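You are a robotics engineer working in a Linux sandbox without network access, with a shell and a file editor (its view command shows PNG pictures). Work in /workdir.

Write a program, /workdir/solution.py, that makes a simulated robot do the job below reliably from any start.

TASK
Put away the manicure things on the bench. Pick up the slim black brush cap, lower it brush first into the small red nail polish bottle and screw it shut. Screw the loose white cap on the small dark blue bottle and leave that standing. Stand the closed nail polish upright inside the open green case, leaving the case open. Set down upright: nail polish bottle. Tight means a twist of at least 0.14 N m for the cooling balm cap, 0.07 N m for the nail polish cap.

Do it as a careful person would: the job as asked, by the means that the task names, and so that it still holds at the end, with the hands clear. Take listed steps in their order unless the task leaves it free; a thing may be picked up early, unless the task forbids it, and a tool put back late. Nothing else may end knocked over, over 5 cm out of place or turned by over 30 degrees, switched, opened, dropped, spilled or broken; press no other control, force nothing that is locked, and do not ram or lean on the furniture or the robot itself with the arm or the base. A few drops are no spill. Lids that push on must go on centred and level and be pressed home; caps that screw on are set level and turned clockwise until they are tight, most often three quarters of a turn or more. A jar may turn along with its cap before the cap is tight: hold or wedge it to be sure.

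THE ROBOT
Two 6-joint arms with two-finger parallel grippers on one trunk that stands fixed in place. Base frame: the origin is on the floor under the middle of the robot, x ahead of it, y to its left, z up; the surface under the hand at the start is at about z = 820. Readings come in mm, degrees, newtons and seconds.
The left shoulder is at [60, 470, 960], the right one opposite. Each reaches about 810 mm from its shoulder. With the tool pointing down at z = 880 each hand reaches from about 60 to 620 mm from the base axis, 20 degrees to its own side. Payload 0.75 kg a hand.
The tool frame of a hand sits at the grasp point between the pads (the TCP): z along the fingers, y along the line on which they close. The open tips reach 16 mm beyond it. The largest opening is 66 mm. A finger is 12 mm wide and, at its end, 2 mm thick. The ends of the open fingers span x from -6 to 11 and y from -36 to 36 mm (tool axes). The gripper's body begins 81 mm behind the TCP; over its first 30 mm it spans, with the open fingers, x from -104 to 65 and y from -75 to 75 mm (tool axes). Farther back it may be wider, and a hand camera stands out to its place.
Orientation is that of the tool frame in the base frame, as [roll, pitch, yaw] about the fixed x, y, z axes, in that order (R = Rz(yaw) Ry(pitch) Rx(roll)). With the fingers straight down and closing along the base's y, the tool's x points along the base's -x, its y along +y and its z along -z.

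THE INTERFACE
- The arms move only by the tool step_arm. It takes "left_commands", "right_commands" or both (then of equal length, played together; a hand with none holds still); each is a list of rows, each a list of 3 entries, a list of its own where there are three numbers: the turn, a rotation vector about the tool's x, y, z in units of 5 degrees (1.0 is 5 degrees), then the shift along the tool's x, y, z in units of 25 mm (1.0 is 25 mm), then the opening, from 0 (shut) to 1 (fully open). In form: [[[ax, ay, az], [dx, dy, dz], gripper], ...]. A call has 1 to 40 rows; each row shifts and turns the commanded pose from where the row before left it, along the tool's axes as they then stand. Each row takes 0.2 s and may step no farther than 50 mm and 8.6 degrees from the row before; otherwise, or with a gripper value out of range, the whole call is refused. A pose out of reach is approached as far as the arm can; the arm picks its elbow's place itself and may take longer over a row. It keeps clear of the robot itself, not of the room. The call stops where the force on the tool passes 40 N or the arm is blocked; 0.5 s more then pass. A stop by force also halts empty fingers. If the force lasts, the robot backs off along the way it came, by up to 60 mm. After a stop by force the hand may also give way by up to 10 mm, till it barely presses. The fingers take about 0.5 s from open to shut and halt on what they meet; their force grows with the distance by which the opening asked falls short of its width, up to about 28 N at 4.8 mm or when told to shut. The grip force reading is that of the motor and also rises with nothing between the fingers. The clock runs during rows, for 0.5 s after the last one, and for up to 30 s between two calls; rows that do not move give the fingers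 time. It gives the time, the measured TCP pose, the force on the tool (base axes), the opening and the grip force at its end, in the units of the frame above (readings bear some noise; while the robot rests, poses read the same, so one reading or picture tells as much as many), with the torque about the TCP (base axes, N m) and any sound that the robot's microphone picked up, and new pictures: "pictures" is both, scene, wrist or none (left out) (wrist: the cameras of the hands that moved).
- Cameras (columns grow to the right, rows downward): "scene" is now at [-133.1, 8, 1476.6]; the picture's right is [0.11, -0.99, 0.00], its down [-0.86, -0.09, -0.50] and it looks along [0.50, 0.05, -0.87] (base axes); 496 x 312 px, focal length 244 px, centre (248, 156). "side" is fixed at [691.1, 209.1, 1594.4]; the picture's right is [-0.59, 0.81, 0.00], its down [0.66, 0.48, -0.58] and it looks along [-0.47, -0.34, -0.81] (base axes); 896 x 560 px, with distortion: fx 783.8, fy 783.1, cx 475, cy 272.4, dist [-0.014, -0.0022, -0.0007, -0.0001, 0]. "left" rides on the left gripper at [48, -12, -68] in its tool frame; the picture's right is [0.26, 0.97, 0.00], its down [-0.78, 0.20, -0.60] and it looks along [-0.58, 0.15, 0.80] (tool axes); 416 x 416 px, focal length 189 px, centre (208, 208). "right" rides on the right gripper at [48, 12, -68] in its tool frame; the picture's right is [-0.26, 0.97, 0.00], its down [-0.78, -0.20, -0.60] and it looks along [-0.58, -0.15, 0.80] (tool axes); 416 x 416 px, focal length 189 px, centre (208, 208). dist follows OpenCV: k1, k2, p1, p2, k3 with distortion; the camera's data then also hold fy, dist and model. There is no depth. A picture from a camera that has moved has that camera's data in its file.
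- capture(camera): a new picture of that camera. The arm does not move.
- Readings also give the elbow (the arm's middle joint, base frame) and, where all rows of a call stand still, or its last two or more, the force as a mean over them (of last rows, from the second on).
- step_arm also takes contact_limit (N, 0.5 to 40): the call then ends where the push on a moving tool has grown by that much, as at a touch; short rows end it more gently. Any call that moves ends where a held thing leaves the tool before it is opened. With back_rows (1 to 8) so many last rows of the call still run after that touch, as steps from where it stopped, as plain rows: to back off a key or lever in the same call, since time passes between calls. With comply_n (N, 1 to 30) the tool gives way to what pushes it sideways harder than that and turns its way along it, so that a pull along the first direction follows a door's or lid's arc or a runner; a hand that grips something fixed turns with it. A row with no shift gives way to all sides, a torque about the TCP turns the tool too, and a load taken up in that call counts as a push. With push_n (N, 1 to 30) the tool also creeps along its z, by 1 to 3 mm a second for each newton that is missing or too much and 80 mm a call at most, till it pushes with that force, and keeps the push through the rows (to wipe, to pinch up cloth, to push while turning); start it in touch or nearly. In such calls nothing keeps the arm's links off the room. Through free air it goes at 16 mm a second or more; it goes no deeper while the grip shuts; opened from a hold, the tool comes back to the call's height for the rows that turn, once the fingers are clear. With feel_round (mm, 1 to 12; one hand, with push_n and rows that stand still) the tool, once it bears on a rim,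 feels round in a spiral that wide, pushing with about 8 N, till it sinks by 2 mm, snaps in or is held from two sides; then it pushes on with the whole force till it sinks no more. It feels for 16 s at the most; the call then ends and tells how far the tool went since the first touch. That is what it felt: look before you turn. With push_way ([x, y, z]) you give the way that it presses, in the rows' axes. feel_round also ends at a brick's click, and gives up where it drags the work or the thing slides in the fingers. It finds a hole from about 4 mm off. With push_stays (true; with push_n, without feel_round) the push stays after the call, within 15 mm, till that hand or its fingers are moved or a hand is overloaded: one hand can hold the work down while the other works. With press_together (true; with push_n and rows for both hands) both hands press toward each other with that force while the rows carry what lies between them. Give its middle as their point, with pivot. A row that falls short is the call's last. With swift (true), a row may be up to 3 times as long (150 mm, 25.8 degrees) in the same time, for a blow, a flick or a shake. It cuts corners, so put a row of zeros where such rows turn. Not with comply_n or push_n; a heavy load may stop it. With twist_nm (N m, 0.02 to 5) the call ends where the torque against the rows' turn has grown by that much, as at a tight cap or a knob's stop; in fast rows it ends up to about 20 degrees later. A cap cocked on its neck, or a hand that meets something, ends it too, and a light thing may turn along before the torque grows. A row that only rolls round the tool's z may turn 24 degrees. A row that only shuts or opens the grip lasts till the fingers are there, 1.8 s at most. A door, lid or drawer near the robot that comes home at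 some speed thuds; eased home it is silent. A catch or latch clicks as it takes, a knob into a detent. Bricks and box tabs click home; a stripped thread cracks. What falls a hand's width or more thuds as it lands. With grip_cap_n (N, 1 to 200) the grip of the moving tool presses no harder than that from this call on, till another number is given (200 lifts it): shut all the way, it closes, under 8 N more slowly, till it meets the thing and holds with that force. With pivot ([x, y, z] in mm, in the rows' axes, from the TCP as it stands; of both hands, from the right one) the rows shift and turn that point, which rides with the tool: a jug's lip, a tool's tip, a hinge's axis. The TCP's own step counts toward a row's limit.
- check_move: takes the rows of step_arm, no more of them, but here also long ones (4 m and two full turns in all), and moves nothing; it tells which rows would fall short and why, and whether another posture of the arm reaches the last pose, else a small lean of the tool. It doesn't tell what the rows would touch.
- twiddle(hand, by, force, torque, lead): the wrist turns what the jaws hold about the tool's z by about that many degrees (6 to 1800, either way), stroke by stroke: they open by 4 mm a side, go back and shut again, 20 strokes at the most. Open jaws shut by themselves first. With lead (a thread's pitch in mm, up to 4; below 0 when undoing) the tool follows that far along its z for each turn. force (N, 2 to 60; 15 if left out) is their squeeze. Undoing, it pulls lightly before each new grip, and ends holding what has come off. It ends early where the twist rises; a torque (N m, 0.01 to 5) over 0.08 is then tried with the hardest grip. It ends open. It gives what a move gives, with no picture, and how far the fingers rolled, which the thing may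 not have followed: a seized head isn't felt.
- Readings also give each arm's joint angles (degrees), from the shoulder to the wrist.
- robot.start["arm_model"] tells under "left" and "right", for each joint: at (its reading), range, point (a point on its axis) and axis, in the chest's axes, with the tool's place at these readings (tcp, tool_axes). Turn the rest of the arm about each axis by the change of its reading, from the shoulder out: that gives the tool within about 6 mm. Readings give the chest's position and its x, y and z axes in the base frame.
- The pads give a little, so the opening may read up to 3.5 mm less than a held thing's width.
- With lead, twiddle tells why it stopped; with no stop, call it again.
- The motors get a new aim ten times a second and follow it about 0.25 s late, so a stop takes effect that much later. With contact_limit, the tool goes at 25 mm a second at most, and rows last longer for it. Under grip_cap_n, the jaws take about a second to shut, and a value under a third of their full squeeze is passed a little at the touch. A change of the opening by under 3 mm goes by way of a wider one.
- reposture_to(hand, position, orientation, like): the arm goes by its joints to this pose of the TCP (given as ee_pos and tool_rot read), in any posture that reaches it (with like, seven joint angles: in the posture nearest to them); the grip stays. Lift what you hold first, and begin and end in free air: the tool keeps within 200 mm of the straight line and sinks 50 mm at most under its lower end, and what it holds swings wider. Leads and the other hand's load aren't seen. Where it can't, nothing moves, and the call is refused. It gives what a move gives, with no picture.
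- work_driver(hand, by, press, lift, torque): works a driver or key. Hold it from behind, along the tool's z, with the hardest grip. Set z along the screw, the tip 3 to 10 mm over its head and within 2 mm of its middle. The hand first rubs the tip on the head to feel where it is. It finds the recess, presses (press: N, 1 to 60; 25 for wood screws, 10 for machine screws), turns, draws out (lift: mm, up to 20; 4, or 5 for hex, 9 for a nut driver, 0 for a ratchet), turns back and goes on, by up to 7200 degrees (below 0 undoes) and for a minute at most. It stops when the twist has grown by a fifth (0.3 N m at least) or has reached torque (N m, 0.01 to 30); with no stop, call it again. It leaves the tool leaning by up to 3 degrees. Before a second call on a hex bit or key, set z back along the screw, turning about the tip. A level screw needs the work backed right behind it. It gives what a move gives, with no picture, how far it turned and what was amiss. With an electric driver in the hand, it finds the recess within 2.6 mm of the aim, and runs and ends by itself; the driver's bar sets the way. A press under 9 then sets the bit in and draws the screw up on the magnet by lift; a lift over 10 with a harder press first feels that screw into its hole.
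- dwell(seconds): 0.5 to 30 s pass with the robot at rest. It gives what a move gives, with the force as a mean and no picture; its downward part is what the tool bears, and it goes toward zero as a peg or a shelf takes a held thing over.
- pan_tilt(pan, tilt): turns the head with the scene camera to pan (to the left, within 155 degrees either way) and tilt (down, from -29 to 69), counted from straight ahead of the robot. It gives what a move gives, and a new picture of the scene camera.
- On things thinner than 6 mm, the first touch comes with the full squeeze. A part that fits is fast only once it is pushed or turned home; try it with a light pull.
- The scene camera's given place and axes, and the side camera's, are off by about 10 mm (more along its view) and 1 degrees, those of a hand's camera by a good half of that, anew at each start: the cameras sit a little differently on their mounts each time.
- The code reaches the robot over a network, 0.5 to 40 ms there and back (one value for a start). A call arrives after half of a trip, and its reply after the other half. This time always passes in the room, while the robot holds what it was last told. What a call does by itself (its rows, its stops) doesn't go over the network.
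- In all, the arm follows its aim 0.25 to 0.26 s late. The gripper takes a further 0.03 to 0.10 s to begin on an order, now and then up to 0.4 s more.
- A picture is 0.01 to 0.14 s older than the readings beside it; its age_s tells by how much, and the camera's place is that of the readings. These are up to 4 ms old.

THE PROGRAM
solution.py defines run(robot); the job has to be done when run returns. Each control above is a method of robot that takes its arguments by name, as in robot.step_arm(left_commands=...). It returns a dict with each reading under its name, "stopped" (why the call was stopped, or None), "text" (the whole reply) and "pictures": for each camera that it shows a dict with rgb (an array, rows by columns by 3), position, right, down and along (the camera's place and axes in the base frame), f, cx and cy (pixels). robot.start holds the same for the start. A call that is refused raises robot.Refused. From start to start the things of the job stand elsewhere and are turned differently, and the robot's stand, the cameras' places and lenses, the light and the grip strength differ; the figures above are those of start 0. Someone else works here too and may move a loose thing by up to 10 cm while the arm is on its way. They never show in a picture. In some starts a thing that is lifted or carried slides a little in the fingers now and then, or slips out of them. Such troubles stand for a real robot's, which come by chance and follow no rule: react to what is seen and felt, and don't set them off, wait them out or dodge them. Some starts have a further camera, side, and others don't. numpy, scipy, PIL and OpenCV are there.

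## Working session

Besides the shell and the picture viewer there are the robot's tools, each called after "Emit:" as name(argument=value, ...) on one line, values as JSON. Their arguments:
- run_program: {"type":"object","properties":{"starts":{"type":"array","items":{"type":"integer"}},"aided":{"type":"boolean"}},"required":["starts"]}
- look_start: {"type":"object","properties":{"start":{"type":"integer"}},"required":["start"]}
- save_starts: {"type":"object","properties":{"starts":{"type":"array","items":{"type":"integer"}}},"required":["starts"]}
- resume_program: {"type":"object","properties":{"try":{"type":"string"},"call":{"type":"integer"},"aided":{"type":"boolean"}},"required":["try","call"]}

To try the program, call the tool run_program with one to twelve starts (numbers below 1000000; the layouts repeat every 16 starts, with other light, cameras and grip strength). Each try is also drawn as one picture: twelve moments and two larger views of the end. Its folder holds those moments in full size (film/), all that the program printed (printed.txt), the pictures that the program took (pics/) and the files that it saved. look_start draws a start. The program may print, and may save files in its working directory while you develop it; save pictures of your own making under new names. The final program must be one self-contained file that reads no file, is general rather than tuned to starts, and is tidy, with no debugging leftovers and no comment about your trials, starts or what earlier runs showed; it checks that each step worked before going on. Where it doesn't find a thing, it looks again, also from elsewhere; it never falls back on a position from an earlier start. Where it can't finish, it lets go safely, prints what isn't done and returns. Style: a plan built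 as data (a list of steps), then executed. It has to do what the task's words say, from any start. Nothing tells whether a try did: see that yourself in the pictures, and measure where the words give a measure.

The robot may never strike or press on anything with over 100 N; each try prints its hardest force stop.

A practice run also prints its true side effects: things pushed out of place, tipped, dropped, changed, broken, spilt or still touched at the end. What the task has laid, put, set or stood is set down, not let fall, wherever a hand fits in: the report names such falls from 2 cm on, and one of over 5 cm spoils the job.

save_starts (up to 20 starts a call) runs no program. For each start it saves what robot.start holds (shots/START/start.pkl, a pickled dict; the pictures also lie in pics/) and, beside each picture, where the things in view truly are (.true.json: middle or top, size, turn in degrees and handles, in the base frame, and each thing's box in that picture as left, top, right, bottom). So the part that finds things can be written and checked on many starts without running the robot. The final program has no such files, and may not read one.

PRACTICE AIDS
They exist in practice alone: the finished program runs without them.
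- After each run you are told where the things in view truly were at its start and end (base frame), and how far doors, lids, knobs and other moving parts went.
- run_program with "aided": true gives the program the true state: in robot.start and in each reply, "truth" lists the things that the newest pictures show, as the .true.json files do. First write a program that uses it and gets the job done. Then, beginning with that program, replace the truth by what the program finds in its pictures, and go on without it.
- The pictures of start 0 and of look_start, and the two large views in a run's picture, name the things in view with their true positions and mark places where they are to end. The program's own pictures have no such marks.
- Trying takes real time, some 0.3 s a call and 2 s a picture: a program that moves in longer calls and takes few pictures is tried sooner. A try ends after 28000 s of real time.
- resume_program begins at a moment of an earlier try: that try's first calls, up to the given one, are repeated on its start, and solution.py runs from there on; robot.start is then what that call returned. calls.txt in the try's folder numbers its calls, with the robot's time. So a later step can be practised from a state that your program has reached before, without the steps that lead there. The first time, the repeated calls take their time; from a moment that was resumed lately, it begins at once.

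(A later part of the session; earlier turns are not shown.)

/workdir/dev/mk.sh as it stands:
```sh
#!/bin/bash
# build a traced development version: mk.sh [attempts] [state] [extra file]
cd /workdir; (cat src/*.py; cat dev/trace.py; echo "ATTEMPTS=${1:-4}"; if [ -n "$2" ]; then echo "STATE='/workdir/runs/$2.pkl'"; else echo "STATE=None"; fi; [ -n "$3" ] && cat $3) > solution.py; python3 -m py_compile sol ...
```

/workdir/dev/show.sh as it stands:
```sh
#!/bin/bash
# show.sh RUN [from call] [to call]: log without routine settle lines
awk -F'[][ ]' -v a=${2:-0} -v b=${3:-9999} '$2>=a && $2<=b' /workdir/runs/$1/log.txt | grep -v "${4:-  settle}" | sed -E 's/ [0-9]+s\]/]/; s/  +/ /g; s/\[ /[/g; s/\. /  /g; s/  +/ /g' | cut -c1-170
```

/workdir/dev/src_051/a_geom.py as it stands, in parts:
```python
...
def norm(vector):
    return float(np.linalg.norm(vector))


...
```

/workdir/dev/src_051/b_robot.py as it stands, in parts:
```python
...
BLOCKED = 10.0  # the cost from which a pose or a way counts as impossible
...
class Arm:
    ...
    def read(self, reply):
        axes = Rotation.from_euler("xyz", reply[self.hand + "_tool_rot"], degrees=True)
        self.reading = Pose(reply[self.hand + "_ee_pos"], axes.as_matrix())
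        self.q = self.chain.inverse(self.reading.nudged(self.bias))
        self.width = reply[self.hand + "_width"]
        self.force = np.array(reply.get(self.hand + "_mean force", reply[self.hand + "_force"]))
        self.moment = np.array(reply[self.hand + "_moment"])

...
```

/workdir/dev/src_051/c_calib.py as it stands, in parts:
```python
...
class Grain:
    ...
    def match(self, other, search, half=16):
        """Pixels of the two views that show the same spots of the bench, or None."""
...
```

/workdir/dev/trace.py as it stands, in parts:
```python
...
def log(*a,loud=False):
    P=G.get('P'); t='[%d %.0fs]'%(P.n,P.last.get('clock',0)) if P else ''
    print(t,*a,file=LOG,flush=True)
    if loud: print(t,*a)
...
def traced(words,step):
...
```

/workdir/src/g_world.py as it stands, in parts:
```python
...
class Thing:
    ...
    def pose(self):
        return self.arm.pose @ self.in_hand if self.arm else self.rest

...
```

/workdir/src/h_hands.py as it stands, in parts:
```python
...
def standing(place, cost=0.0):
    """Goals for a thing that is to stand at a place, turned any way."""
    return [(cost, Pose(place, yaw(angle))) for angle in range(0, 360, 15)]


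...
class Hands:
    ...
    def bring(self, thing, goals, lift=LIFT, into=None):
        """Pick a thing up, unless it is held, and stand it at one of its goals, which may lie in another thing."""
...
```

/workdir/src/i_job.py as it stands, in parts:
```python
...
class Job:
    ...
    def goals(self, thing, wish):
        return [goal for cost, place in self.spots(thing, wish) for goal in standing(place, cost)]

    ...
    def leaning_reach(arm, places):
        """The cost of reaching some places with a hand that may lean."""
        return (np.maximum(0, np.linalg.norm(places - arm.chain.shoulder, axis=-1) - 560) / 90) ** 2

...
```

Emit:
run_program(starts=[116,148,164,122], aided=true)

```text
start 116: the program ran to its end; ended at 381 s after 276 calls; force stops 0; side effects: none; picture: runs/053_start116/film.png
truly, at the start (base frame, mm): nail polish bottle middle [462.0, -155.0, 837.0], turned 57.0 degrees; cooling balm bottle middle [391.0, -80.0, 854.0], turned 12.0 degrees; travel soap case top [395.0, 282.0, 823.0], turned -165.0 degrees; nail polish cap middle [450.0, -200.0, 850.0], turned -90.0 degrees; cooling balm cap middle [390.0, 0.0, 829.0], turned -90.0 degrees; travel soap case lid middle [408.0, 232.0, 887.0], turned to 120.0 degrees (shut 0.0, open 140.0); travel soap case middle [395.0, 282.0, 838.0], turned -165.0 degrees; lipstick cap middle [590.0, -270.0, 871.0], turned -90.0 degrees; makeup sponge middle [605.0, -200.0, 834.0]; lipstick middle [590.0, -270.0, 853.0], turned -90.0 degrees; hand soap pump middle [604.0, 250.0, 975.0], slid to -0.0 (shut 0.0, open 12.0); wax pot middle [640.0, -72.0, 864.0], turned -110.0 degrees; hand soap bottle middle [615.0, 250.0, 886.0], turned -90.0 degrees; mouthwash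 cap middle [605.0, 370.0, 982.0], turned -90.0 degrees; face cream lid middle [730.0, -220.0, 866.0], turned -90.0 degrees; towel tongs middle [572.0, -455.0, 828.0], turned -90.0 degrees
truly, at the end (base frame, mm): nail polish bottle middle [396.0, 284.0, 841.0], turned -100.0 degrees; cooling balm bottle middle [396.0, -78.0, 854.0], turned 124.0 degrees; travel soap case top [396.0, 282.0, 823.0], turned -165.0 degrees; nail polish cap middle [396.0, 284.0, 862.0], turned 65.0 degrees; travel soap case lid middle [409.0, 231.0, 887.0], turned to 120.1 degrees (shut 0.0, open 140.0); travel soap case middle [396.0, 282.0, 838.0], turned -165.0 degrees; mouthwash cap middle [605.0, 370.0, 982.0], turned -90.0 degrees; mouthwash bottle middle [605.0, 370.0, 904.0], turned -90.0 degrees; hand soap pump middle [604.0, 250.0, 975.0], slid to -0.0 (shut 0.0, open 12.0); towel tongs middle [572.0, -455.0, 828.0], turned -90.0 degrees; cooling balm cap middle [396.0, -78.0, 882.0], turned 173.0 degrees; lipstick cap middle [590.0, -270.0, 871.0], turned -90.0 degrees; lipstick middle [590.0, -270.0, 853.0], turned -90.0 degrees; sprung arm of the tongs middle [599.0, -470.0, 828.0], turned to 12.0 degrees (shut 0.0, open 12.0); toothbrush middle [575.0, 534.0, 827.0], turned -86.0 degrees; hand soap bottle middle [615.0, 250.0, 886.0], turned -90.0 degrees
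truly, parts that move: travel soap case lid turns from 0 (shut) to 140 (open) degrees: 120 at the start, 120 to 120.1 on the way, 120.1 at the end; hand soap pump slides from 0 (shut) to 12 (open) mm: -0 at the start, -0 to -0 on the way, -0 at the end; sprung arm of the tongs turns from 0 (shut) to 12 (open) degrees: 12 at the start, 12 to 12 on the way, 12 at the end; right bench drawer slides from 0 (shut) to 400 (open) mm: 0 at the start, 0 to 0 on the way, 0 at the end; middle bench drawer slides from 0 (shut) to 400 (open) mm: 0 at the start, 0 to 0 on the way, 0 at the end; toothbrush key slides from 0 (shut) to 3 (open) mm: -0 at the start, -0 to -0 on the way, -0 at the end; wax warmer dial turns from 0 (shut) to 180 (open) degrees: 0 at the start, 0 to 0 on the way, 0 at the end; straightener arm turns from -9 (shut) to 0 (open) degrees: -9 at the start, -9 to -9 on the way, -9 at the end
Could not make room for the nail polish: the nail polish is not as it was.
The job is done.

start 148: the program ran to its end; ended at 406 s after 285 calls; force stops 0; side effects: none; picture: runs/053_start148/film.png
truly, at the start (base frame, mm): nail polish bottle middle [462.0, -155.0, 837.0], turned 57.0 degrees; cooling balm bottle middle [391.0, -80.0, 854.0], turned 12.0 degrees; travel soap case top [395.0, 282.0, 823.0], turned -165.0 degrees; travel soap case lid middle [408.0, 232.0, 887.0], turned to 120.0 degrees (shut 0.0, open 140.0); travel soap case middle [395.0, 282.0, 838.0], turned -165.0 degrees; nail polish cap middle [450.0, -200.0, 850.0], turned -90.0 degrees; cooling balm cap middle [390.0, 0.0, 829.0], turned -90.0 degrees; hand soap pump middle [604.0, 250.0, 975.0], slid to -0.0 (shut 0.0, open 12.0); mouthwash cap middle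 [605.0, 370.0, 982.0], turned -90.0 degrees; hand soap bottle middle [615.0, 250.0, 886.0], turned -90.0 degrees; mouthwash bottle middle [605.0, 370.0, 904.0], turned -90.0 degrees; lipstick cap middle [590.0, -270.0, 871.0], turned -90.0 degrees; makeup sponge middle [605.0, -200.0, 834.0]; toothbrush key middle [703.0, 285.0, 920.0], slid to -0.0 (shut 0.0, open 3.0); lipstick middle [590.0, -270.0, 853.0], turned -90.0 degrees; gel nail tip middle [690.0, 174.0, 849.0], turned -90.0 degrees
truly, at the end (base frame, mm): nail polish bottle middle [394.0, 284.0, 841.0], turned -57.0 degrees; cooling balm bottle middle [387.0, -79.0, 854.0], turned 122.0 degrees; travel soap case top [395.0, 282.0, 823.0], turned -165.0 degrees; nail polish cap middle [394.0, 284.0, 862.0], turned 66.0 degrees; travel soap case lid middle [409.0, 232.0, 887.0], turned to 120.1 degrees (shut 0.0, open 140.0); travel soap case middle [395.0, 282.0, 838.0], turned -165.0 degrees; mouthwash cap middle [605.0, 370.0, 982.0], turned -90.0 degrees; mouthwash bottle middle [605.0, 370.0, 904.0], turned -90.0 degrees; hand soap pump middle [604.0, 250.0, 975.0], slid to -0.0 (shut 0.0, open 12.0); towel tongs middle [572.0, -455.0, 828.0], turned -90.0 degrees; cooling balm cap middle [387.0, -79.0, 882.0], turned 170.0 degrees; lipstick cap middle [590.0, -270.0, 871.0], turned -90.0 degrees; lipstick middle [590.0, -270.0, 853.0], turned -90.0 degrees; sprung arm of the tongs middle [599.0, -470.0, 828.0], turned to 12.0 degrees (shut 0.0, open 12.0); toothbrush middle [575.0, 534.0, 827.0], turned -86.0 degrees; hand soap bottle middle [615.0, 250.0, 886.0], turned -90.0 degrees
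truly, parts that move: travel soap case lid turns from 0 (shut) to 140 (open) degrees: 120 at the start, 120 to 120.1 on the way, 120.1 at the end; hand soap pump slides from 0 (shut) to 12 (open) mm: -0 at the start, -0 to -0 on the way, -0 at the end; toothbrush key slides from 0 (shut) to 3 (open) mm: -0 at the start, -0 to -0 on the way, -0 at the end; sprung arm of the tongs turns from 0 (shut) to 12 (open) degrees: 12 at the start, 12 to 12 on the way, 12 at the end; middle bench drawer slides from 0 (shut) to 400 (open) mm: 0 at the start, 0 to 0 on the way, 0 at the end; wax warmer dial turns from 0 (shut) to 180 (open) degrees: 0 at the start, 0 to 0 on the way, 0 at the end; straightener arm turns from -9 (shut) to 0 (open) degrees: -9 at the start, -9 to -9 on the way, -9 at the end; right bench drawer slides from 0 (shut) to 400 (open) mm: 0 at the start, 0 to 0 on the way, 0 at the end
Could not make room for the nail polish: the nail polish is not as it was.
The job is done.

start 164: the program ran to its end; ended at 395 s after 285 calls; force stops 0; side effects: none; picture: runs/053_start164/film.png
truly, at the start (base frame, mm): nail polish bottle middle [462.0, -155.0, 837.0], turned 57.0 degrees; cooling balm bottle middle [391.0, -80.0, 854.0], turned 12.0 degrees; travel soap case top [395.0, 282.0, 823.0], turned -165.0 degrees; travel soap case lid middle [408.0, 232.0, 887.0], turned to 120.0 degrees (shut 0.0, open 140.0); nail polish cap middle [450.0, -200.0, 850.0], turned -90.0 degrees; cooling balm cap middle [390.0, 0.0, 829.0], turned -90.0 degrees; travel soap case middle [395.0, 282.0, 838.0], turned -165.0 degrees; hand soap pump middle [604.0, 250.0, 975.0], slid to -0.0 (shut 0.0, open 12.0); lipstick cap middle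 [590.0, -270.0, 871.0], turned -90.0 degrees; hand soap bottle middle [615.0, 250.0, 886.0], turned -90.0 degrees; lipstick middle [590.0, -270.0, 853.0], turned -90.0 degrees; makeup sponge middle [605.0, -200.0, 834.0]; mouthwash cap middle [605.0, 370.0, 982.0], turned -90.0 degrees; mouthwash bottle middle [605.0, 370.0, 904.0], turned -90.0 degrees; wax pot middle [640.0, -72.0, 864.0], turned -110.0 degrees; gel nail tip middle [690.0, 155.0, 849.0], turned -90.0 degrees
truly, at the end (base frame, mm): nail polish bottle middle [394.0, 285.0, 841.0], turned 13.0 degrees; cooling balm bottle middle [388.0, -78.0, 854.0], turned 134.0 degrees; travel soap case top [395.0, 282.0, 823.0], turned -165.0 degrees; nail polish cap middle [394.0, 285.0, 862.0], turned 60.0 degrees; travel soap case lid middle [409.0, 232.0, 887.0], turned to 120.1 degrees (shut 0.0, open 140.0); travel soap case middle [395.0, 282.0, 838.0], turned -165.0 degrees; mouthwash cap middle [605.0, 370.0, 982.0], turned -90.0 degrees; mouthwash bottle middle [605.0, 370.0, 904.0], turned -90.0 degrees; hand soap pump middle [604.0, 250.0, 975.0], slid to -0.0 (shut 0.0, open 12.0); towel tongs middle [572.0, -455.0, 828.0], turned -90.0 degrees; cooling balm cap middle [388.0, -78.0, 882.0], turned -170.0 degrees; lipstick cap middle [590.0, -270.0, 871.0], turned -90.0 degrees; lipstick middle [590.0, -270.0, 853.0], turned -90.0 degrees; sprung arm of the tongs middle [599.0, -470.0, 828.0], turned to 12.0 degrees (shut 0.0, open 12.0); toothbrush middle [575.0, 534.0, 827.0], turned -86.0 degrees; hand soap bottle middle [615.0, 250.0, 886.0], turned -90.0 degrees
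truly, parts that move: travel soap case lid turns from 0 (shut) to 140 (open) degrees: 120 at the start, 120 to 120.1 on the way, 120.1 at the end; hand soap pump slides from 0 (shut) to 12 (open) mm: -0 at the start, -0 to -0 on the way, -0 at the end; sprung arm of the tongs turns from 0 (shut) to 12 (open) degrees: 12 at the start, 12 to 12 on the way, 12 at the end; middle bench drawer slides from 0 (shut) to 400 (open) mm: 0 at the start, 0 to 0 on the way, 0 at the end; toothbrush key slides from 0 (shut) to 3 (open) mm: -0 at the start, -0 to -0 on the way, -0 at the end; wax warmer dial turns from 0 (shut) to 180 (open) degrees: 0 at the start, 0 to 0 on the way, 0 at the end; right bench drawer slides from 0 (shut) to 400 (open) mm: 0 at the start, 0 to 0 on the way, 0 at the end
The job is done.

start 122: the program ran to its end; ended at 488 s after 378 calls; force stops 0; side effects: none; picture: runs/053_start122/film.png
truly, at the start (base frame, mm): nail polish bottle middle [456.0, -208.0, 837.0], turned -121.0 degrees; cooling balm bottle middle [338.0, 62.0, 854.0], turned -95.0 degrees; travel soap case top [321.0, 280.0, 823.0], turned -39.0 degrees; nail polish cap middle [400.0, -200.0, 850.0], turned -90.0 degrees; cooling balm cap middle [340.0, 0.0, 829.0], turned -90.0 degrees; travel soap case lid middle [354.0, 320.0, 887.0], turned to 120.0 degrees (shut 0.0, open 140.0); travel soap case middle [321.0, 280.0, 838.0], turned -39.0 degrees; hand soap pump middle [554.0, 250.0, 975.0], slid to -0.0 (shut 0.0, open 12.0); makeup sponge middle [555.0, -200.0, 834.0]; lipstick cap middle [540.0, -270.0, 871.0], turned -90.0 degrees; wax pot middle [590.0, -72.0, 864.0], turned -110.0 degrees; mouthwash cap middle [555.0, 370.0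, 982.0], turned -90.0 degrees; hand soap bottle middle [565.0, 250.0, 886.0], turned -90.0 degrees; lipstick middle [540.0, -270.0, 853.0], turned -90.0 degrees; mouthwash bottle middle [555.0, 370.0, 904.0], turned -90.0 degrees; toothbrush key middle [653.0, 285.0, 920.0], slid to -0.0 (shut 0.0, open 3.0)
truly, at the end (base frame, mm): nail polish bottle middle [321.0, 277.0, 841.0], turned 14.0 degrees; cooling balm bottle middle [338.0, 57.0, 854.0], turned 38.0 degrees; travel soap case top [321.0, 280.0, 823.0], turned -39.0 degrees; travel soap case lid middle [354.0, 320.0, 887.0], turned to 120.1 degrees (shut 0.0, open 140.0); nail polish cap middle [321.0, 277.0, 862.0], turned 4.0 degrees; travel soap case middle [321.0, 280.0, 838.0], turned -39.0 degrees; mouthwash cap middle [555.0, 370.0, 982.0], turned -90.0 degrees; mouthwash bottle middle [555.0, 370.0, 904.0], turned -90.0 degrees; hand soap pump middle [554.0, 250.0, 975.0], slid to -0.0 (shut 0.0, open 12.0); towel tongs middle [522.0, -455.0, 828.0], turned -90.0 degrees; lipstick cap middle [540.0, -270.0, 871.0], turned -90.0 degrees; lipstick middle [540.0, -270.0, 853.0], turned -90.0 degrees; hand soap bottle middle [565.0, 250.0, 886.0], turned -90.0 degrees; sprung arm of the tongs middle [549.0, -470.0, 828.0], turned to 12.0 degrees (shut 0.0, open 12.0); toothbrush middle [525.0, 534.0, 827.0], turned -86.0 degrees; cooling balm cap middle [338.0, 57.0, 882.0], turned 100.0 degrees
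truly, parts that move: travel soap case lid turns from 0 (shut) to 140 (open) degrees: 120 at the start, 120 to 120.1 on the way, 120.1 at the end; hand soap pump slides from 0 (shut) to 12 (open) mm: -0 at the start, -0 to -0 on the way, -0 at the end; toothbrush key slides from 0 (shut) to 3 (open) mm: -0 at the start, -0 to -0 on the way, -0 at the end; sprung arm of the tongs turns from 0 (shut) to 12 (open) degrees: 12 at the start, 12 to 12 on the way, 12 at the end; right bench drawer slides from 0 (shut) to 400 (open) mm: 0 at the start, 0 to 0 on the way, 0 at the end; wax warmer dial turns from 0 (shut) to 180 (open) degrees: 0 at the start, 0 to 0 on the way, 0 at the end; middle bench drawer slides from 0 (shut) to 400 (open) mm: 0 at the start, 0 to 0 on the way, 0 at the end
Could not stand the nail polish in the case: a move was stopped in row 9 (left hand): the held thing left the tool; the commanded pose is now the measured one.
The job is done.
```

```bash
cd /workdir; dev/sum.sh '053*'; for s in 116 148 164 122; do echo == $s; grep -E "MOVED|home|TROUBLE|== .*(blue bottle|case|aside|free)" runs/053_start$s/log.txt | cut -c1-170; done
```

```text
053_start116 turn 168+12 turn 246+23 | T n22 T22 T n16 T44 | enter TT lower TTTTTT regrip 0 minfit 0.00 [27][27 39s] MOVED (resting) nail polish sin [27] the nail polish is not as it was [29][29 46s] MOVED (resting) nail polish sin
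053_start122 turn 164+14 turn 248+22 | T n23 T22 F n26 T20 T n26 T24 | enter TT lower TTTTTT regrip 2 minfit 0.36 [303] the held thing left the tool; the comma [303] the held thing left the tool; the comma
053_start148 turn 167+13 turn 245+25 | T n11 T28 T n17 T38 | enter TT lower TTTTTT regrip 0 minfit 0.00 [27][27 40s] MOVED (resting) nail polish sin [27] the nail polish is not as it was
053_start164 turn 168+11 turn 247+24 | T n19 T24 T n20 T38 | enter TT lower TTTTTT regrip 0 minfit 0.41
== 116
[27 39s] MOVED (resting) nail polish since 24 [462.0, -155.0, 837.0] [496.0, -205.0, 838.0]
[27 39s] TROUBLE make room for the nail polish : the nail polish is not as it was
[29 46s] MOVED (resting) nail polish since 27 [496.0, -205.0, 838.0] [501.0, -212.0, 837.0]
[174 230s] == (from 145) put the white cap on the blue bottle rel 194 42
[230 317s] == (from 217) leave the blue bottle standing in its place rel 194 311
[252 353s] == (from 230) stand the nail polish in the case rel 195 311
[274 375s] == (from 252) see that the blue bottle still stands rel 195 311
== 148
[27 40s] MOVED (resting) nail polish since 24 [462.0, -155.0, 837.0] [512.0, -188.0, 837.0]
[27 40s] TROUBLE make room for the nail polish : the nail polish is not as it was
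[133 194s] home [389.7 -80.6 821.8] [389.7 -80.6 821.8]
[176 250s] == (from 145) put the white cap on the blue bottle rel 237 42
[235 341s] == (from 222) leave the blue bottle standing in its place rel 237 312
[261 379s] == (from 235) stand the nail polish in the case rel 237 312
[283 400s] == (from 261) see that the blue bottle still stands rel 237 312
== 164
[132 180s] home [388.7 -80.3 822.7] [388.7 -80.3 822.7]
[177 238s] == (from 144) put the white cap on the blue bottle rel 313 33
[239 331s] == (from 227) leave the blue bottle standing in its place rel 313 304
[261 368s] == (from 239) stand the nail polish in the case rel 313 304
[283 389s] == (from 261) see that the blue bottle still stands rel 313 304
== 122
[180 248s] == (from 145) put the white cap on the blue bottle rel 10 28
[290 380s] == (from 277) leave the blue bottle standing in its place rel 10 298
[303 397s] TROUBLE stand the nail polish in the case : a move was stopped in row 9 (left hand): the held thing left the tool; the commanded pose is now the measured one
[303 397s] == (from 290) stand the nail polish in the case rel 10 298
[354 462s] == (from 326) stand the nail polish in the case rel 10 298
[376 482s] == (from 354) see that the blue bottle still stands rel 10 298
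```

```bash
cd /workdir; dev/show.sh 053_start122 180 280 XXXX | cut -c1-210; grep "  tight" runs/053_start122/log.txt
```

```text
[180] == (from 145) put the white cap on the blue bottle rel 10 28
[181] travel r [386.2 -103.9 66.3] q6 -108 F[12 7 -6.] w65.9 off [0.7 0.1 -3.7] 0.0s
[183] twist 325 l [334.7 58.1 69.6] q6 -166 F[-6 7 8.] w22.0 T 0.09
[186] settle l [333.8 59.1 85.9] q6 -165 F[0 -0 -10.] w22.0 off [-0.8 1 -3.7]
[188] thread True [0.31, 0.73]
[188] == (from 180) screw the white cap on rel 10 276
[188] meeting [362.8 82.7 967 ] 0.3s
[189] travel r [288.8 -378.1 203.4] q6 -1 F[10 5 4.] w65.9 off [-1.2 1.9 3.4] 0.1s
[191] travel l [362.4 83 146.1] q6 170 F[13 -11 -3.] w22.0 off [-0.5 0.3 0.7] 0.2s
[192] travel r [360.2 -0.8 150.3] q6 115 F[-10 -12 -0.] w49.2 off [1.5 -1.9 -6.3] 0.1s
[194] fit 0.40 blue bottle [356.6 36.2 96.8] tilt44.1 inhand[1.8 0 -4.9] a6.8 w22.0 | err[0.7 0.5 0.2] tilt43 yaw-160.0 
[195] settle r [360.3 2.8 160.2] q6 119 F[-6 -7 -6.] w49.2 off [1.5 0.7 2 ]
[198] settle r [359.4 39.3 121.5] q6 116 F[-14 -13 0.] w49.2 off [0.4 0.3 -1.5]
[200] settle r [358.8 45.3 116.4] q6 117 F[-10 -15 1.] w49.2 off [-0.3 -0.2 -0.3]
[201] grip r [359.2 45.6 116.6] q6 117 F[-11 -14 1.] w31.0
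[202] grip l [363 84.9 147.8] q6 170 F[8 -6 -3.] w40.7
[206] fit 0.37 blue bottle [357.3 37.6 97.6] tilt44.0 inhand[1.2 0 -0.7] a89.7 w31.0 | err[0.2 0.9 1 ] tilt43 yaw-160.0 
[213] settle l [365.3 86.6 148.7] q6 168 F[-6 4 -4.] w40.7 off [0.1 0.4 -0.1]
[214] grip l [365.7 86.6 149 ] q6 168 F[-1 2 -1.] w21.8
[214] regrip True
[240] tight False l [366.1 84.7 151.5] q6 116 F[2 -3 -2.] w20.6 17 16 24 12 32 28 15 36 32 28 21 33 26 37 23 38 14 12 23 18 19 25 10 17 36 16 [-164.0, -93.0]
[241] grip l [366 85.5 150.8] q6 116 F[-0 -1 -2.] w40.6
[245] fit 0.36 blue bottle [356.3 39.3 95.9] tilt43.9 inhand[0.7 0 -0.7] a89.7 w30.7 | err[0.2 0.7 0.3] tilt45 yaw-164.0 
[248] settle l [363.8 87.9 146.9] q6 166 F[-12 8 -2.] w40.6 off [-0.3 -0.1 -0.1]
[249] grip l [364.3 88.2 146.9] q6 167 F[-12 8 -0.] w22.0
[249] regrip True
[275] tight True l [365.9 87.4 145.7] q6 116 F[-1 1 4.] w21.7 32 43 27 34 27 25 29 30 28 21 25 37 42 27 45 23 20 17 25 18 19 26 17 26 23 32 [-166.0, -96.0]
[276] grip r [358.5 47.7 113.1] q6 117 F[-8 -9 -1.] w48.7
[277] == (from 188) tighten the white cap rel 10 291
[278] travel r [287.5 -382.4 202.6] q6 -3 F[10 5 3.] w48.7 off [-2.5 -2.4 2.6] 0.0s
[279] travel l [333.8 60.6 101 ] q6 -0 F[-10 16 0.] w21.7 off [-0.8 0.5 1.8] 0.1s
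[280] fit 0.94 blue bottle [334 61.2 29.4] tilt0.5 inhand[0.3 -0 0.2] a0.3 w21.7 | err[-0.2 1.2 0.3] tilt0 yaw39.0 
[130 171s]   tight True r [360.1 -32.5 105.7] q6 -69 F[ 4.  4. -5.] w14.3 9 15 4 10 21 17 9 18 18 14 9 10 26 5 22 25 10 31 28 31 8 11 23 [2.0, -6.0]
[240 326s]   tight False l [366.1  84.7 151.5] q6 116 F[ 2. -3. -2.] w20.6 17 16 24 12 32 28 15 36 32 28 21 33 26 37 23 38 14 12 23 18 19 25 10 17 36 16 [-164.0, -93.0]
[275 356s]   tight True l [365.9  87.4 145.7] q6 116 F[-1.  1.  4.] w21.7 32 43 27 34 27 25 29 30 28 21 25 37 42 27 45 23 20 17 25 18 19 26 17 26 23 32 [-166.0, -96.0]
```

```bash
cd /workdir/dev; cat > block.py <<'E'
import os
_S=int(os.getcwd().split('start')[-1]); _once=[1]
def free_up(self):
    b=self.world.balm
    if _once:
        self.hands.bring(b,self.goals(b,lambda places: sum(self.leaning_reach(arm,places) for arm in self.rig.arms)+BLOCKED*(np.linalg.norm(places-b.home,axis=1)<75)+np.linalg.norm(places-b.home,axis=1)/100)); _once.pop()
    _Job.free_up(self)
def set_aside(self,bottle):
    if bottle.arm:
        b=self.world.balm; log('home',b.home,b.pose.p)
        if norm(b.home-b.pose.p)>60 and _S in (148,149): self.hands.bring(bottle,standing(b.home+[-8,12,0]))
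        else: _Job.set_aside(self,bottle)
        log('home: polish at',bottle.pose.p)
PLAN=[(w,traced(w,set_aside) if w=='set the nail polish down' else traced(w,free_up) if w.startswith('free up') else s,*b) for w,s,*b in PLAN]
E
./mk.sh 20 "" dev/block.py
```

```text
(no output)
```

Emit:
run_program(starts=[148,149,164], aided=true)

```text
start 148: the program ran to its end; ended at 454 s after 302 calls; force stops 0; side effects: none; picture: runs/054_start148/film.png
truly, at the start (base frame, mm): nail polish bottle middle [462.0, -155.0, 837.0], turned 57.0 degrees; cooling balm bottle middle [391.0, -80.0, 854.0], turned 12.0 degrees; travel soap case top [395.0, 282.0, 823.0], turned -165.0 degrees; travel soap case lid middle [408.0, 232.0, 887.0], turned to 120.0 degrees (shut 0.0, open 140.0); travel soap case middle [395.0, 282.0, 838.0], turned -165.0 degrees; nail polish cap middle [450.0, -200.0, 850.0], turned -90.0 degrees; cooling balm cap middle [390.0, 0.0, 829.0], turned -90.0 degrees; hand soap pump middle [604.0, 250.0, 975.0], slid to -0.0 (shut 0.0, open 12.0); mouthwash cap middle [605.0, 370.0, 982.0], turned -90.0 degrees; hand soap bottle middle [615.0, 250.0, 886.0], turned -90.0 degrees; mouthwash bottle middle [605.0, 370.0, 904.0], turned -90.0 degrees; lipstick cap middle [590.0, -270.0, 871.0], turned -90.0 degrees; makeup sponge middle [605.0, -200.0, 834.0]; toothbrush key middle [703.0, 285.0, 920.0], slid to -0.0 (shut 0.0, open 3.0); lipstick middle [590.0, -270.0, 853.0], turned -90.0 degrees; gel nail tip middle [690.0, 174.0, 849.0], turned -90.0 degrees
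truly, at the end (base frame, mm): nail polish bottle middle [394.0, 284.0, 841.0], turned 150.0 degrees; cooling balm bottle middle [391.0, -80.0, 854.0], turned 110.0 degrees; travel soap case top [395.0, 282.0, 823.0], turned -165.0 degrees; nail polish cap middle [394.0, 284.0, 862.0], turned -160.0 degrees; travel soap case lid middle [408.0, 232.0, 887.0], turned to 120.1 degrees (shut 0.0, open 140.0); travel soap case middle [395.0, 282.0, 838.0], turned -165.0 degrees; mouthwash cap middle [605.0, 370.0, 982.0], turned -90.0 degrees; mouthwash bottle middle [605.0, 370.0, 904.0], turned -90.0 degrees; hand soap pump middle [604.0, 250.0, 975.0], slid to -0.0 (shut 0.0, open 12.0); towel tongs middle [572.0, -455.0, 828.0], turned -90.0 degrees; cooling balm cap middle [391.0, -80.0, 882.0], turned 8.0 degrees; lipstick cap middle [590.0, -270.0, 871.0], turned -90.0 degrees; lipstick middle [590.0, -270.0, 853.0], turned -90.0 degrees; sprung arm of the tongs middle [599.0, -470.0, 828.0], turned to 12.0 degrees (shut 0.0, open 12.0); toothbrush middle [575.0, 534.0, 827.0], turned -86.0 degrees; hand soap bottle middle [615.0, 250.0, 886.0], turned -90.0 degrees
truly, parts that move: travel soap case lid turns from 0 (shut) to 140 (open) degrees: 120 at the start, 120 to 120.1 on the way, 120.1 at the end; hand soap pump slides from 0 (shut) to 12 (open) mm: -0 at the start, -0 to -0 on the way, -0 at the end; toothbrush key slides from 0 (shut) to 3 (open) mm: -0 at the start, -0 to -0 on the way, -0 at the end; sprung arm of the tongs turns from 0 (shut) to 12 (open) degrees: 12 at the start, 12 to 12 on the way, 12 at the end; middle bench drawer slides from 0 (shut) to 400 (open) mm: 0 at the start, 0 to 0 on the way, 0 at the end; wax warmer dial turns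 from 0 (shut) to 180 (open) degrees: 0 at the start, 0 to 0 on the way, 0 at the end; right bench drawer slides from 0 (shut) to 400 (open) mm: 0 at the start, 0 to 0 on the way, 0 at the end
The job is done.

start 149: the program ran to its end; ended at 399 s after 281 calls; force stops 0; side effects: none; picture: runs/054_start149/film.png
truly, at the start (base frame, mm): nail polish bottle middle [347.0, -192.0, 837.0], turned -17.0 degrees; cooling balm bottle middle [415.0, -32.0, 854.0], turned -173.0 degrees; travel soap case top [433.0, 166.0, 823.0], turned -99.0 degrees; nail polish cap middle [400.0, -200.0, 850.0], turned -90.0 degrees; cooling balm cap middle [340.0, 0.0, 829.0], turned -90.0 degrees; travel soap case lid middle [484.0, 158.0, 887.0], turned to 120.0 degrees (shut 0.0, open 140.0); travel soap case middle [433.0, 166.0, 838.0], turned -99.0 degrees; lipstick cap middle [540.0, -270.0, 871.0], turned -90.0 degrees; makeup sponge middle [555.0, -200.0, 834.0]; lipstick middle [540.0, -270.0, 853.0], turned -90.0 degrees; hand soap pump middle [554.0, 250.0, 975.0], slid to -0.0 (shut 0.0, open 12.0); wax pot middle [590.0, -72.0, 864.0], turned -110.0 degrees; hand soap bottle middle [565.0, 250.0, 886.0], turned -90.0 degrees; mouthwash cap middle [555.0, 370.0, 982.0], turned -90.0 degrees; face cream lid middle [680.0, -220.0, 866.0], turned -90.0 degrees; face cream jar middle [680.0, -220.0, 844.0], turned -90.0 degrees
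truly, at the end (base frame, mm): nail polish bottle middle [433.0, 165.0, 841.0], turned 160.0 degrees; cooling balm bottle middle [415.0, -30.0, 854.0], turned -5.0 degrees; travel soap case top [433.0, 166.0, 823.0], turned -99.0 degrees; mouthwash cap middle [555.0, 370.0, 982.0], turned -90.0 degrees; mouthwash bottle middle [555.0, 370.0, 904.0], turned -90.0 degrees; hand soap pump middle [554.0, 250.0, 975.0], slid to -0.0 (shut 0.0, open 12.0); nail polish cap middle [433.0, 165.0, 862.0], turned 77.0 degrees; towel tongs middle [522.0, -455.0, 828.0], turned -90.0 degrees; travel soap case middle [433.0, 166.0, 838.0], turned -99.0 degrees; lipstick cap middle [540.0, -270.0, 871.0], turned -90.0 degrees; travel soap case lid middle [485.0, 157.0, 887.0], turned to 120.1 degrees (shut 0.0, open 140.0); hand soap bottle middle [565.0, 250.0, 886.0], turned -90.0 degrees; lipstick middle [540.0, -270.0, 853.0], turned -90.0 degrees; toothbrush middle [525.0, 534.0, 827.0], turned -86.0 degrees; sprung arm of the tongs middle [549.0, -470.0, 828.0], turned to 12.0 degrees (shut 0.0, open 12.0); makeup sponge middle [555.0, -200.0, 834.0]
truly, parts that move: travel soap case lid turns from 0 (shut) to 140 (open) degrees: 120 at the start, 120 to 120.1 on the way, 120.1 at the end; hand soap pump slides from 0 (shut) to 12 (open) mm: -0 at the start, -0 to -0 on the way, -0 at the end; sprung arm of the tongs turns from 0 (shut) to 12 (open) degrees: 12 at the start, 12 to 12 on the way, 12 at the end; toothbrush key slides from 0 (shut) to 3 (open) mm: -0 at the start, -0 to -0 on the way, -0 at the end; middle bench drawer slides from 0 (shut) to 400 (open) mm: 0 at the start, 0 to 0 on the way, 0 at the end; wax warmer dial turns from 0 (shut) to 180 (open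) degrees: 0 at the start, 0 to 0 on the way, 0 at the end; right bench drawer slides from 0 (shut) to 400 (open) mm: 0 at the start, 0 to 0 on the way, 0 at the end; straightener arm turns from -9 (shut) to 0 (open) degrees: -9 at the start, -9 to -9 on the way, -9 at the end
The job is done.

start 164: the program ran to its end; ended at 395 s after 274 calls; force stops 0; side effects: none; picture: runs/054_start164/film.png
truly, at the start (base frame, mm): nail polish bottle middle [462.0, -155.0, 837.0], turned 57.0 degrees; cooling balm bottle middle [391.0, -80.0, 854.0], turned 12.0 degrees; travel soap case top [395.0, 282.0, 823.0], turned -165.0 degrees; travel soap case lid middle [408.0, 232.0, 887.0], turned to 120.0 degrees (shut 0.0, open 140.0); nail polish cap middle [450.0, -200.0, 850.0], turned -90.0 degrees; cooling balm cap middle [390.0, 0.0, 829.0], turned -90.0 degrees; travel soap case middle [395.0, 282.0, 838.0], turned -165.0 degrees; hand soap pump middle [604.0, 250.0, 975.0], slid to -0.0 (shut 0.0, open 12.0); lipstick cap middle [590.0, -270.0, 871.0], turned -90.0 degrees; hand soap bottle middle [615.0, 250.0, 886.0], turned -90.0 degrees; lipstick middle [590.0, -270.0, 853.0], turned -90.0 degrees; makeup sponge middle [605.0, -200.0, 834.0]; mouthwash cap middle [605.0, 370.0, 982.0], turned -90.0 degrees; mouthwash bottle middle [605.0, 370.0, 904.0], turned -90.0 degrees; wax pot middle [640.0, -72.0, 864.0], turned -110.0 degrees; gel nail tip middle [690.0, 155.0, 849.0], turned -90.0 degrees
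truly, at the end (base frame, mm): nail polish bottle middle [395.0, 284.0, 841.0], turned 56.0 degrees; cooling balm bottle middle [388.0, -79.0, 854.0], turned 116.0 degrees; travel soap case top [395.0, 282.0, 823.0], turned -165.0 degrees; nail polish cap middle [395.0, 284.0, 862.0], turned 101.0 degrees; travel soap case lid middle [409.0, 232.0, 887.0], turned to 120.1 degrees (shut 0.0, open 140.0); travel soap case middle [395.0, 282.0, 838.0], turned -165.0 degrees; mouthwash cap middle [605.0, 370.0, 982.0], turned -90.0 degrees; mouthwash bottle middle [605.0, 370.0, 904.0], turned -90.0 degrees; hand soap pump middle [604.0, 250.0, 975.0], slid to -0.0 (shut 0.0, open 12.0); cooling balm cap middle [388.0, -79.0, 883.0], turned -167.0 degrees; towel tongs middle [572.0, -455.0, 828.0], turned -90.0 degrees; lipstick cap middle [590.0, -270.0, 871.0], turned -90.0 degrees; lipstick middle [590.0, -270.0, 853.0], turned -90.0 degrees; sprung arm of the tongs middle [599.0, -470.0, 828.0], turned to 12.0 degrees (shut 0.0, open 12.0); toothbrush middle [575.0, 534.0, 827.0], turned -86.0 degrees; hand soap bottle middle [615.0, 250.0, 886.0], turned -90.0 degrees
truly, parts that move: travel soap case lid turns from 0 (shut) to 140 (open) degrees: 120 at the start, 120 to 120.1 on the way, 120.1 at the end; hand soap pump slides from 0 (shut) to 12 (open) mm: -0 at the start, -0 to -0 on the way, -0 at the end; sprung arm of the tongs turns from 0 (shut) to 12 (open) degrees: 12 at the start, 12 to 12 on the way, 12 at the end; middle bench drawer slides from 0 (shut) to 400 (open) mm: 0 at the start, 0 to 0 on the way, 0 at the end; toothbrush key slides from 0 (shut) to 3 (open) mm: -0 at the start, -0 to -0 on the way, -0 at the end; wax warmer dial turns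 from 0 (shut) to 180 (open) degrees: 0 at the start, 0 to 0 on the way, 0 at the end; right bench drawer slides from 0 (shut) to 400 (open) mm: 0 at the start, 0 to 0 on the way, 0 at the end
The job is done.
```

```bash
cd /workdir; dev/sum.sh '054*'; for s in 148 149 164; do echo == $s; grep -E "MOVED|home|TROUBLE|== .*(blue bottle|case|aside|free)" runs/054_start$s/log.txt | cut -c1-170; done
```

```text
054_start148 turn 167+10 turn 246+23 | T n8 T22 T n14 T44 | enter TT lower TTTTTTTT regrip 0 minfit 0.46
054_start149 turn 165+11 turn 247+23 | T n7 T27 T n14 T43 | enter TT lower TTTTTTT regrip 0 minfit 0.40 [157][157 224s] MOVED (resting) blue bottle s
054_start164 turn 166+13 turn 247+19 | T n11 T28 T n11 T38 | enter TT lower TTTTTTT regrip 0 minfit 0.63
== 148
[45 58s] == (from 24) free up what no hand could get at rel 147 117
[138 194s] home [389.5 -80.8 821.6] [315.6 -37.9 821.6]
[150 217s] home: polish at [381.9 -69.  821.6]
[178 262s] == (from 150) put the white cap on the blue bottle rel 310 193
[230 351s] == (from 217) leave the blue bottle standing in its place rel 310 102
[252 389s] == (from 230) stand the nail polish in the case rel 310 102
[278 424s] == (from 252) put the blue bottle back if its place was taken rel 310 102
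[300 447s] == (from 278) see that the blue bottle still stands rel 310 102
== 149
[47 58s] == (from 24) free up what no hand could get at rel 73 292
[116 158s] home [413.1 -26.8 820.9] [345.9 -68.7 820.9]
[129 178s] home: polish at [406.4 -12.1 820.9]
[157 224s] MOVED (resting) blue bottle since 150 [347.0, -73.0, 854.0] [348.0, -70.0, 854.0]
[158 224s] == (from 129) put the white cap on the blue bottle rel 83 22
[210 308s] == (from 196) leave the blue bottle standing in its place rel 83 292
[232 340s] == (from 210) stand the nail polish in the case rel 83 292
[257 370s] == (from 232) put the blue bottle back if its place was taken rel 83 292
[279 392s] == (from 257) see that the blue bottle still stands rel 83 292
== 164
[49 60s] == (from 24) free up what no hand could get at rel 147 122
[138 191s] home [388.8 -80.7 822.4] [316.3 -38.5 822.4]
[150 209s] home: polish at [315.7  30.2 822.4]
[181 249s] == (from 150) put the white cap on the blue bottle rel 314 17
[227 331s] == (from 214) leave the blue bottle standing in its place rel 314 283
[250 367s] == (from 227) stand the nail polish in the case rel 315 283
[272 388s] == (from 250) see that the blue bottle still stands rel 315 283
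```

```bash
cd /workdir; for s in 148 149 164; do grep -E "  tight|twist|rel" runs/054_start$s/log.txt | grep -E "tight|twist|lower the|screw the|polish down|put the white|leave" | cut -c1-190; echo; done; dev/sum.sh '0[2-5]*' 2>/dev/null | python3 -c "
import sys,re,collections
B=collections.defaultdict(list);W=collections.defaultdict(list)
for l in sys.stdin:
    m=re.match(r'(\S+) turn (\d+)\+(-?\d+) turn (\d+)\+(-?\d+) \| T n(\d+) T(\d+) T n(\d+) T(\d+) \|',l)
    if m:
        g=m.groups(); B[int(g[1])+int(g[2])].append(int(g[5])); W[int(g[3])+int(g[4])].append(int(g[7]))
for D in (B,W):
    for k in sorted(D): print(k,sorted(D[k]))
    print()
"
```

```text
[101 134s] == (from 67) lower the brush cap into the nail polish rel 133 117
[104 146s]   twist 336 r [469.9 -99.3  57.8] q6 166 F[ 2. -2. 12.] w14.3 T 0.06
[109 149s] == (from 101) screw the brush cap on rel 300 117
[136 191s]   tight True r [361.1 -30.9 105.4] q6 -146 F[ 9.  6. -2.] w14.2 23 24 26 12 31 31 7 27 [-8.0, 27.0]
[138 194s] == (from 109) tighten the brush cap rel 325 117
[150 217s] == (from 138) set the nail polish down rel 310 117
[178 262s] == (from 150) put the white cap on the blue bottle rel 310 193
[181 273s]   twist 334 r [320.8 -36.4  72.7] q6 165 F[-0. -4.  8.] w21.5 T 0.04
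[186 277s] == (from 178) screw the white cap on rel 310 79
[215 324s]   tight True r [321.9 -90.3 115.2] q6 -143 F[ 5.  0. -4.] w21.6 7 6 9 22 25 15 35 25 45 23 44 47 45 59 [-152.0, 123.0]
[217 327s] == (from 186) tighten the white cap rel 310 86
[230 351s] == (from 217) leave the blue bottle standing in its place rel 310 102

[90 106s] == (from 47) lower the brush cap into the nail polish rel 267 292
[93 116s]   twist 331 r [ 349.2 -187.9   58.9] q6 166 F[ 1. -1. 14.] w14.1 T 0.10
[97 119s] == (from 90) screw the brush cap on rel 72 292
[114 155s]   tight True r [364.  -33.3 100.7] q6 -130 F[ 1. -1.  4.] w14.1 21 27 23 29 25 29 30 [87.0, 5.0]
[116 158s] == (from 97) tighten the brush cap rel 81 292
[129 178s] == (from 116) set the nail polish down rel 83 292
[158 224s] == (from 129) put the white cap on the blue bottle rel 83 22
[161 235s]   twist 336 r [352.1 -66.8  71. ] q6 165 F[ 4.  0. 13.] w22.0 T 0.13
[166 238s] == (from 158) screw the white cap on rel 83 269
[194 282s]   tight True r [359.4  13.2 106.9] q6 -137 F[ 8.  6. -4.] w22.1 8 4 32 9 14 17 33 38 42 38 44 46 44 43 [29.0, 112.0]
[196 285s] == (from 166) tighten the white cap rel 83 277
[210 308s] == (from 196) leave the blue bottle standing in its place rel 83 292

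[101 132s] == (from 68) lower the brush cap into the nail polish rel 135 122
[104 143s]   twist 336 r [473.1 -98.4  58.3] q6 166 F[ 3.  0. 15.] w14.0 T 0.07
[109 146s] == (from 101) screw the brush cap on rel 301 122
[136 187s]   tight True r [362.1 -32.6 102.1] q6 -140 F[ 6.  4. -3.] w14.1 6 20 9 29 15 13 26 30 32 34 31 [-4.0, 28.0]
[138 191s] == (from 109) tighten the brush cap rel 328 122
[150 209s] == (from 138) set the nail polish down rel 314 122
[181 249s] == (from 150) put the white cap on the blue bottle rel 314 17
[184 260s]   twist 335 r [319.9 -37.5  69.4] q6 166 F[ 4.  5. 17.] w22.2 T 0.11
[189 263s] == (from 181) screw the white cap on rel 314 264
[212 305s]   tight True r [361.  -88.6 108.4] q6 -149 F[ 5.  3. -6.] w22.2 9 10 31 28 31 39 41 36 45 27 38 [-148.0, -52.0]
[214 308s] == (from 189) tighten the white cap rel 314 264
[227 331s] == (from 214) leave the blue bottle standing in its place rel 314 283

171 [7]
176 [7, 7]
177 [8, 20]
178 [10]
179 [6, 8, 8, 9, 10, 11, 14, 19, 19]
180 [6, 9, 10, 10, 11, 12, 12, 12, 12, 12, 12, 13, 13, 14, 14, 14, 14, 14, 14, 14, 15, 15, 16, 19, 21, 21, 22, 23, 23, 23, 23, 25, 26, 27, 28, 29, 29, 30, 34, 34]
181 [8, 10, 11, 13, 13, 20]
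189 [14]
246 [15]
326 [9]

266 [10, 11, 11, 11]
267 [11]
269 [12, 12, 14, 15, 15, 15, 16, 16, 17, 17, 17, 24, 27]
270 [12, 13, 14, 14, 14, 14, 15, 15, 16, 16, 16, 17, 17, 17, 17, 17, 17, 17, 18, 18, 18, 18, 18, 18, 18, 19, 19, 19, 19, 20, 21, 22, 23, 25, 28, 30, 32]
271 [14, 15, 16, 17, 18, 19, 19, 20, 23]
```

```bash
cd /workdir; cat > dev/a73.py <<'E'
import glob,re,sys,collections,numpy as np
T=[collections.defaultdict(list),collections.defaultdict(list)]
for d in sorted(glob.glob('/workdir/runs/'+(sys.argv[1] if len(sys.argv)>1 else '0[2-9]*'))):
    try: L=open(d+'/log.txt').read().split('\n')
    except OSError: continue
    tl=[l for l in L if '  tight' in l]
    if len(tl)!=2 or any('DROP' in l for l in L): continue
    for k,(ws,tq) in enumerate(((('lower the brush','screw the brush','set the nail polish down'),.07),(('put the white','screw the white','leave the blue'),.14))):
        r=[]
        for w in ws:
            m=[l for l in L if '== ' in l and w in l and 'rel' in l]; v=m[-1].split('rel')[1].split()[k] if m else '-'; r.append(None if v=='-' else float(v))
        if None in r: continue
        t=np.array(list(map(int,tl[k].split(' w')[1].split('[')[0].split()[1:])))/100
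        load=np.array([np.sum(t[max(0,i-5):i+1]-.06)/6/tq for i in range(len(t))]); tot=int((r[2]-r[0])%360); s=int((load>1.2).sum())
        T[k][s].append(tot)
        if not abs(tot-(180,270)[k])<2: print(d.split('/')[-1],k,'%d+%d'%((r[1]-r[0])%360,(r[2]-r[1]+30)%360-30),'loaded',s,(t*100).astype(int))
for D in T:
    for s in sorted(D): print(s,sorted(D[s]))
    print()
E
python3 dev/a73.py
```

```text
029_start42 0 168+78 loaded 5 [14  9 17 19 12 11 10 15 13 13 31 13 14 35 20]
029_start45 1 249+17 loaded 6 [28 31 34  8 41 39 40 30 48 42]
032_start51 0 164+7 loaded 4 [15 26 12 23 16 30 25]
032_start51 1 247+19 loaded 6 [10 25 27 30 10 35 35 44 19 39 43]
032_start54 1 248+19 loaded 5 [ 6  9 32 17 21 36 32 44 35 43 42]
048_start33 0 167+22 loaded 7 [ 6 19  9  8 21 13 12 28 15 23 31 31 28 22]
049_start210 1 246+20 loaded 6 [20 25  8 28 34 34 41 44 41 27 37]
049_start217 0 164+13 loaded 12 [ 1 31 34  6  9 33  7 18  8 14 11  8 16 28 19 28 23 17 25 18]
049_start218 0 165+11 loaded 4 [16 23 25 24 31 14 13]
054_start148 0 167+10 loaded 6 [23 24 26 12 31 31  7 27]
054_start149 0 165+11 loaded 5 [21 27 23 28 25 28 30]
054_start164 1 247+19 loaded 6 [ 9 10 31 28 31 39 41 36 45 27 38]
2 [179, 179, 180]
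3 [180, 180, 180, 180, 181, 181]
4 [171, 176, 180, 181]
5 [176, 180, 180, 180, 181, 246]
6 [177, 179, 179, 180, 180, 180, 180, 180, 180, 180]
7 [179, 180, 180, 180, 189]
8 [180, 180, 180, 181]
9 [179, 181]
11 [179, 180]
12 [177, 180]
15 [180]
17 [180]
18 [180, 180, 180, 180, 180, 180]

4 [270]
5 [267, 269, 270, 271]
6 [266, 266, 266, 266, 269, 269, 270, 270, 270, 270, 270]
7 [269, 269, 270, 270, 270, 270]
8 [269, 269, 269, 269, 270, 270, 271, 271]
9 [270, 270, 270, 270, 271]
10 [269, 270, 270, 270, 270]
11 [269, 270, 270]
12 [269, 270, 270]
13 [270]
14 [270]
15 [271]
18 [270, 270, 270]
19 [269]
```

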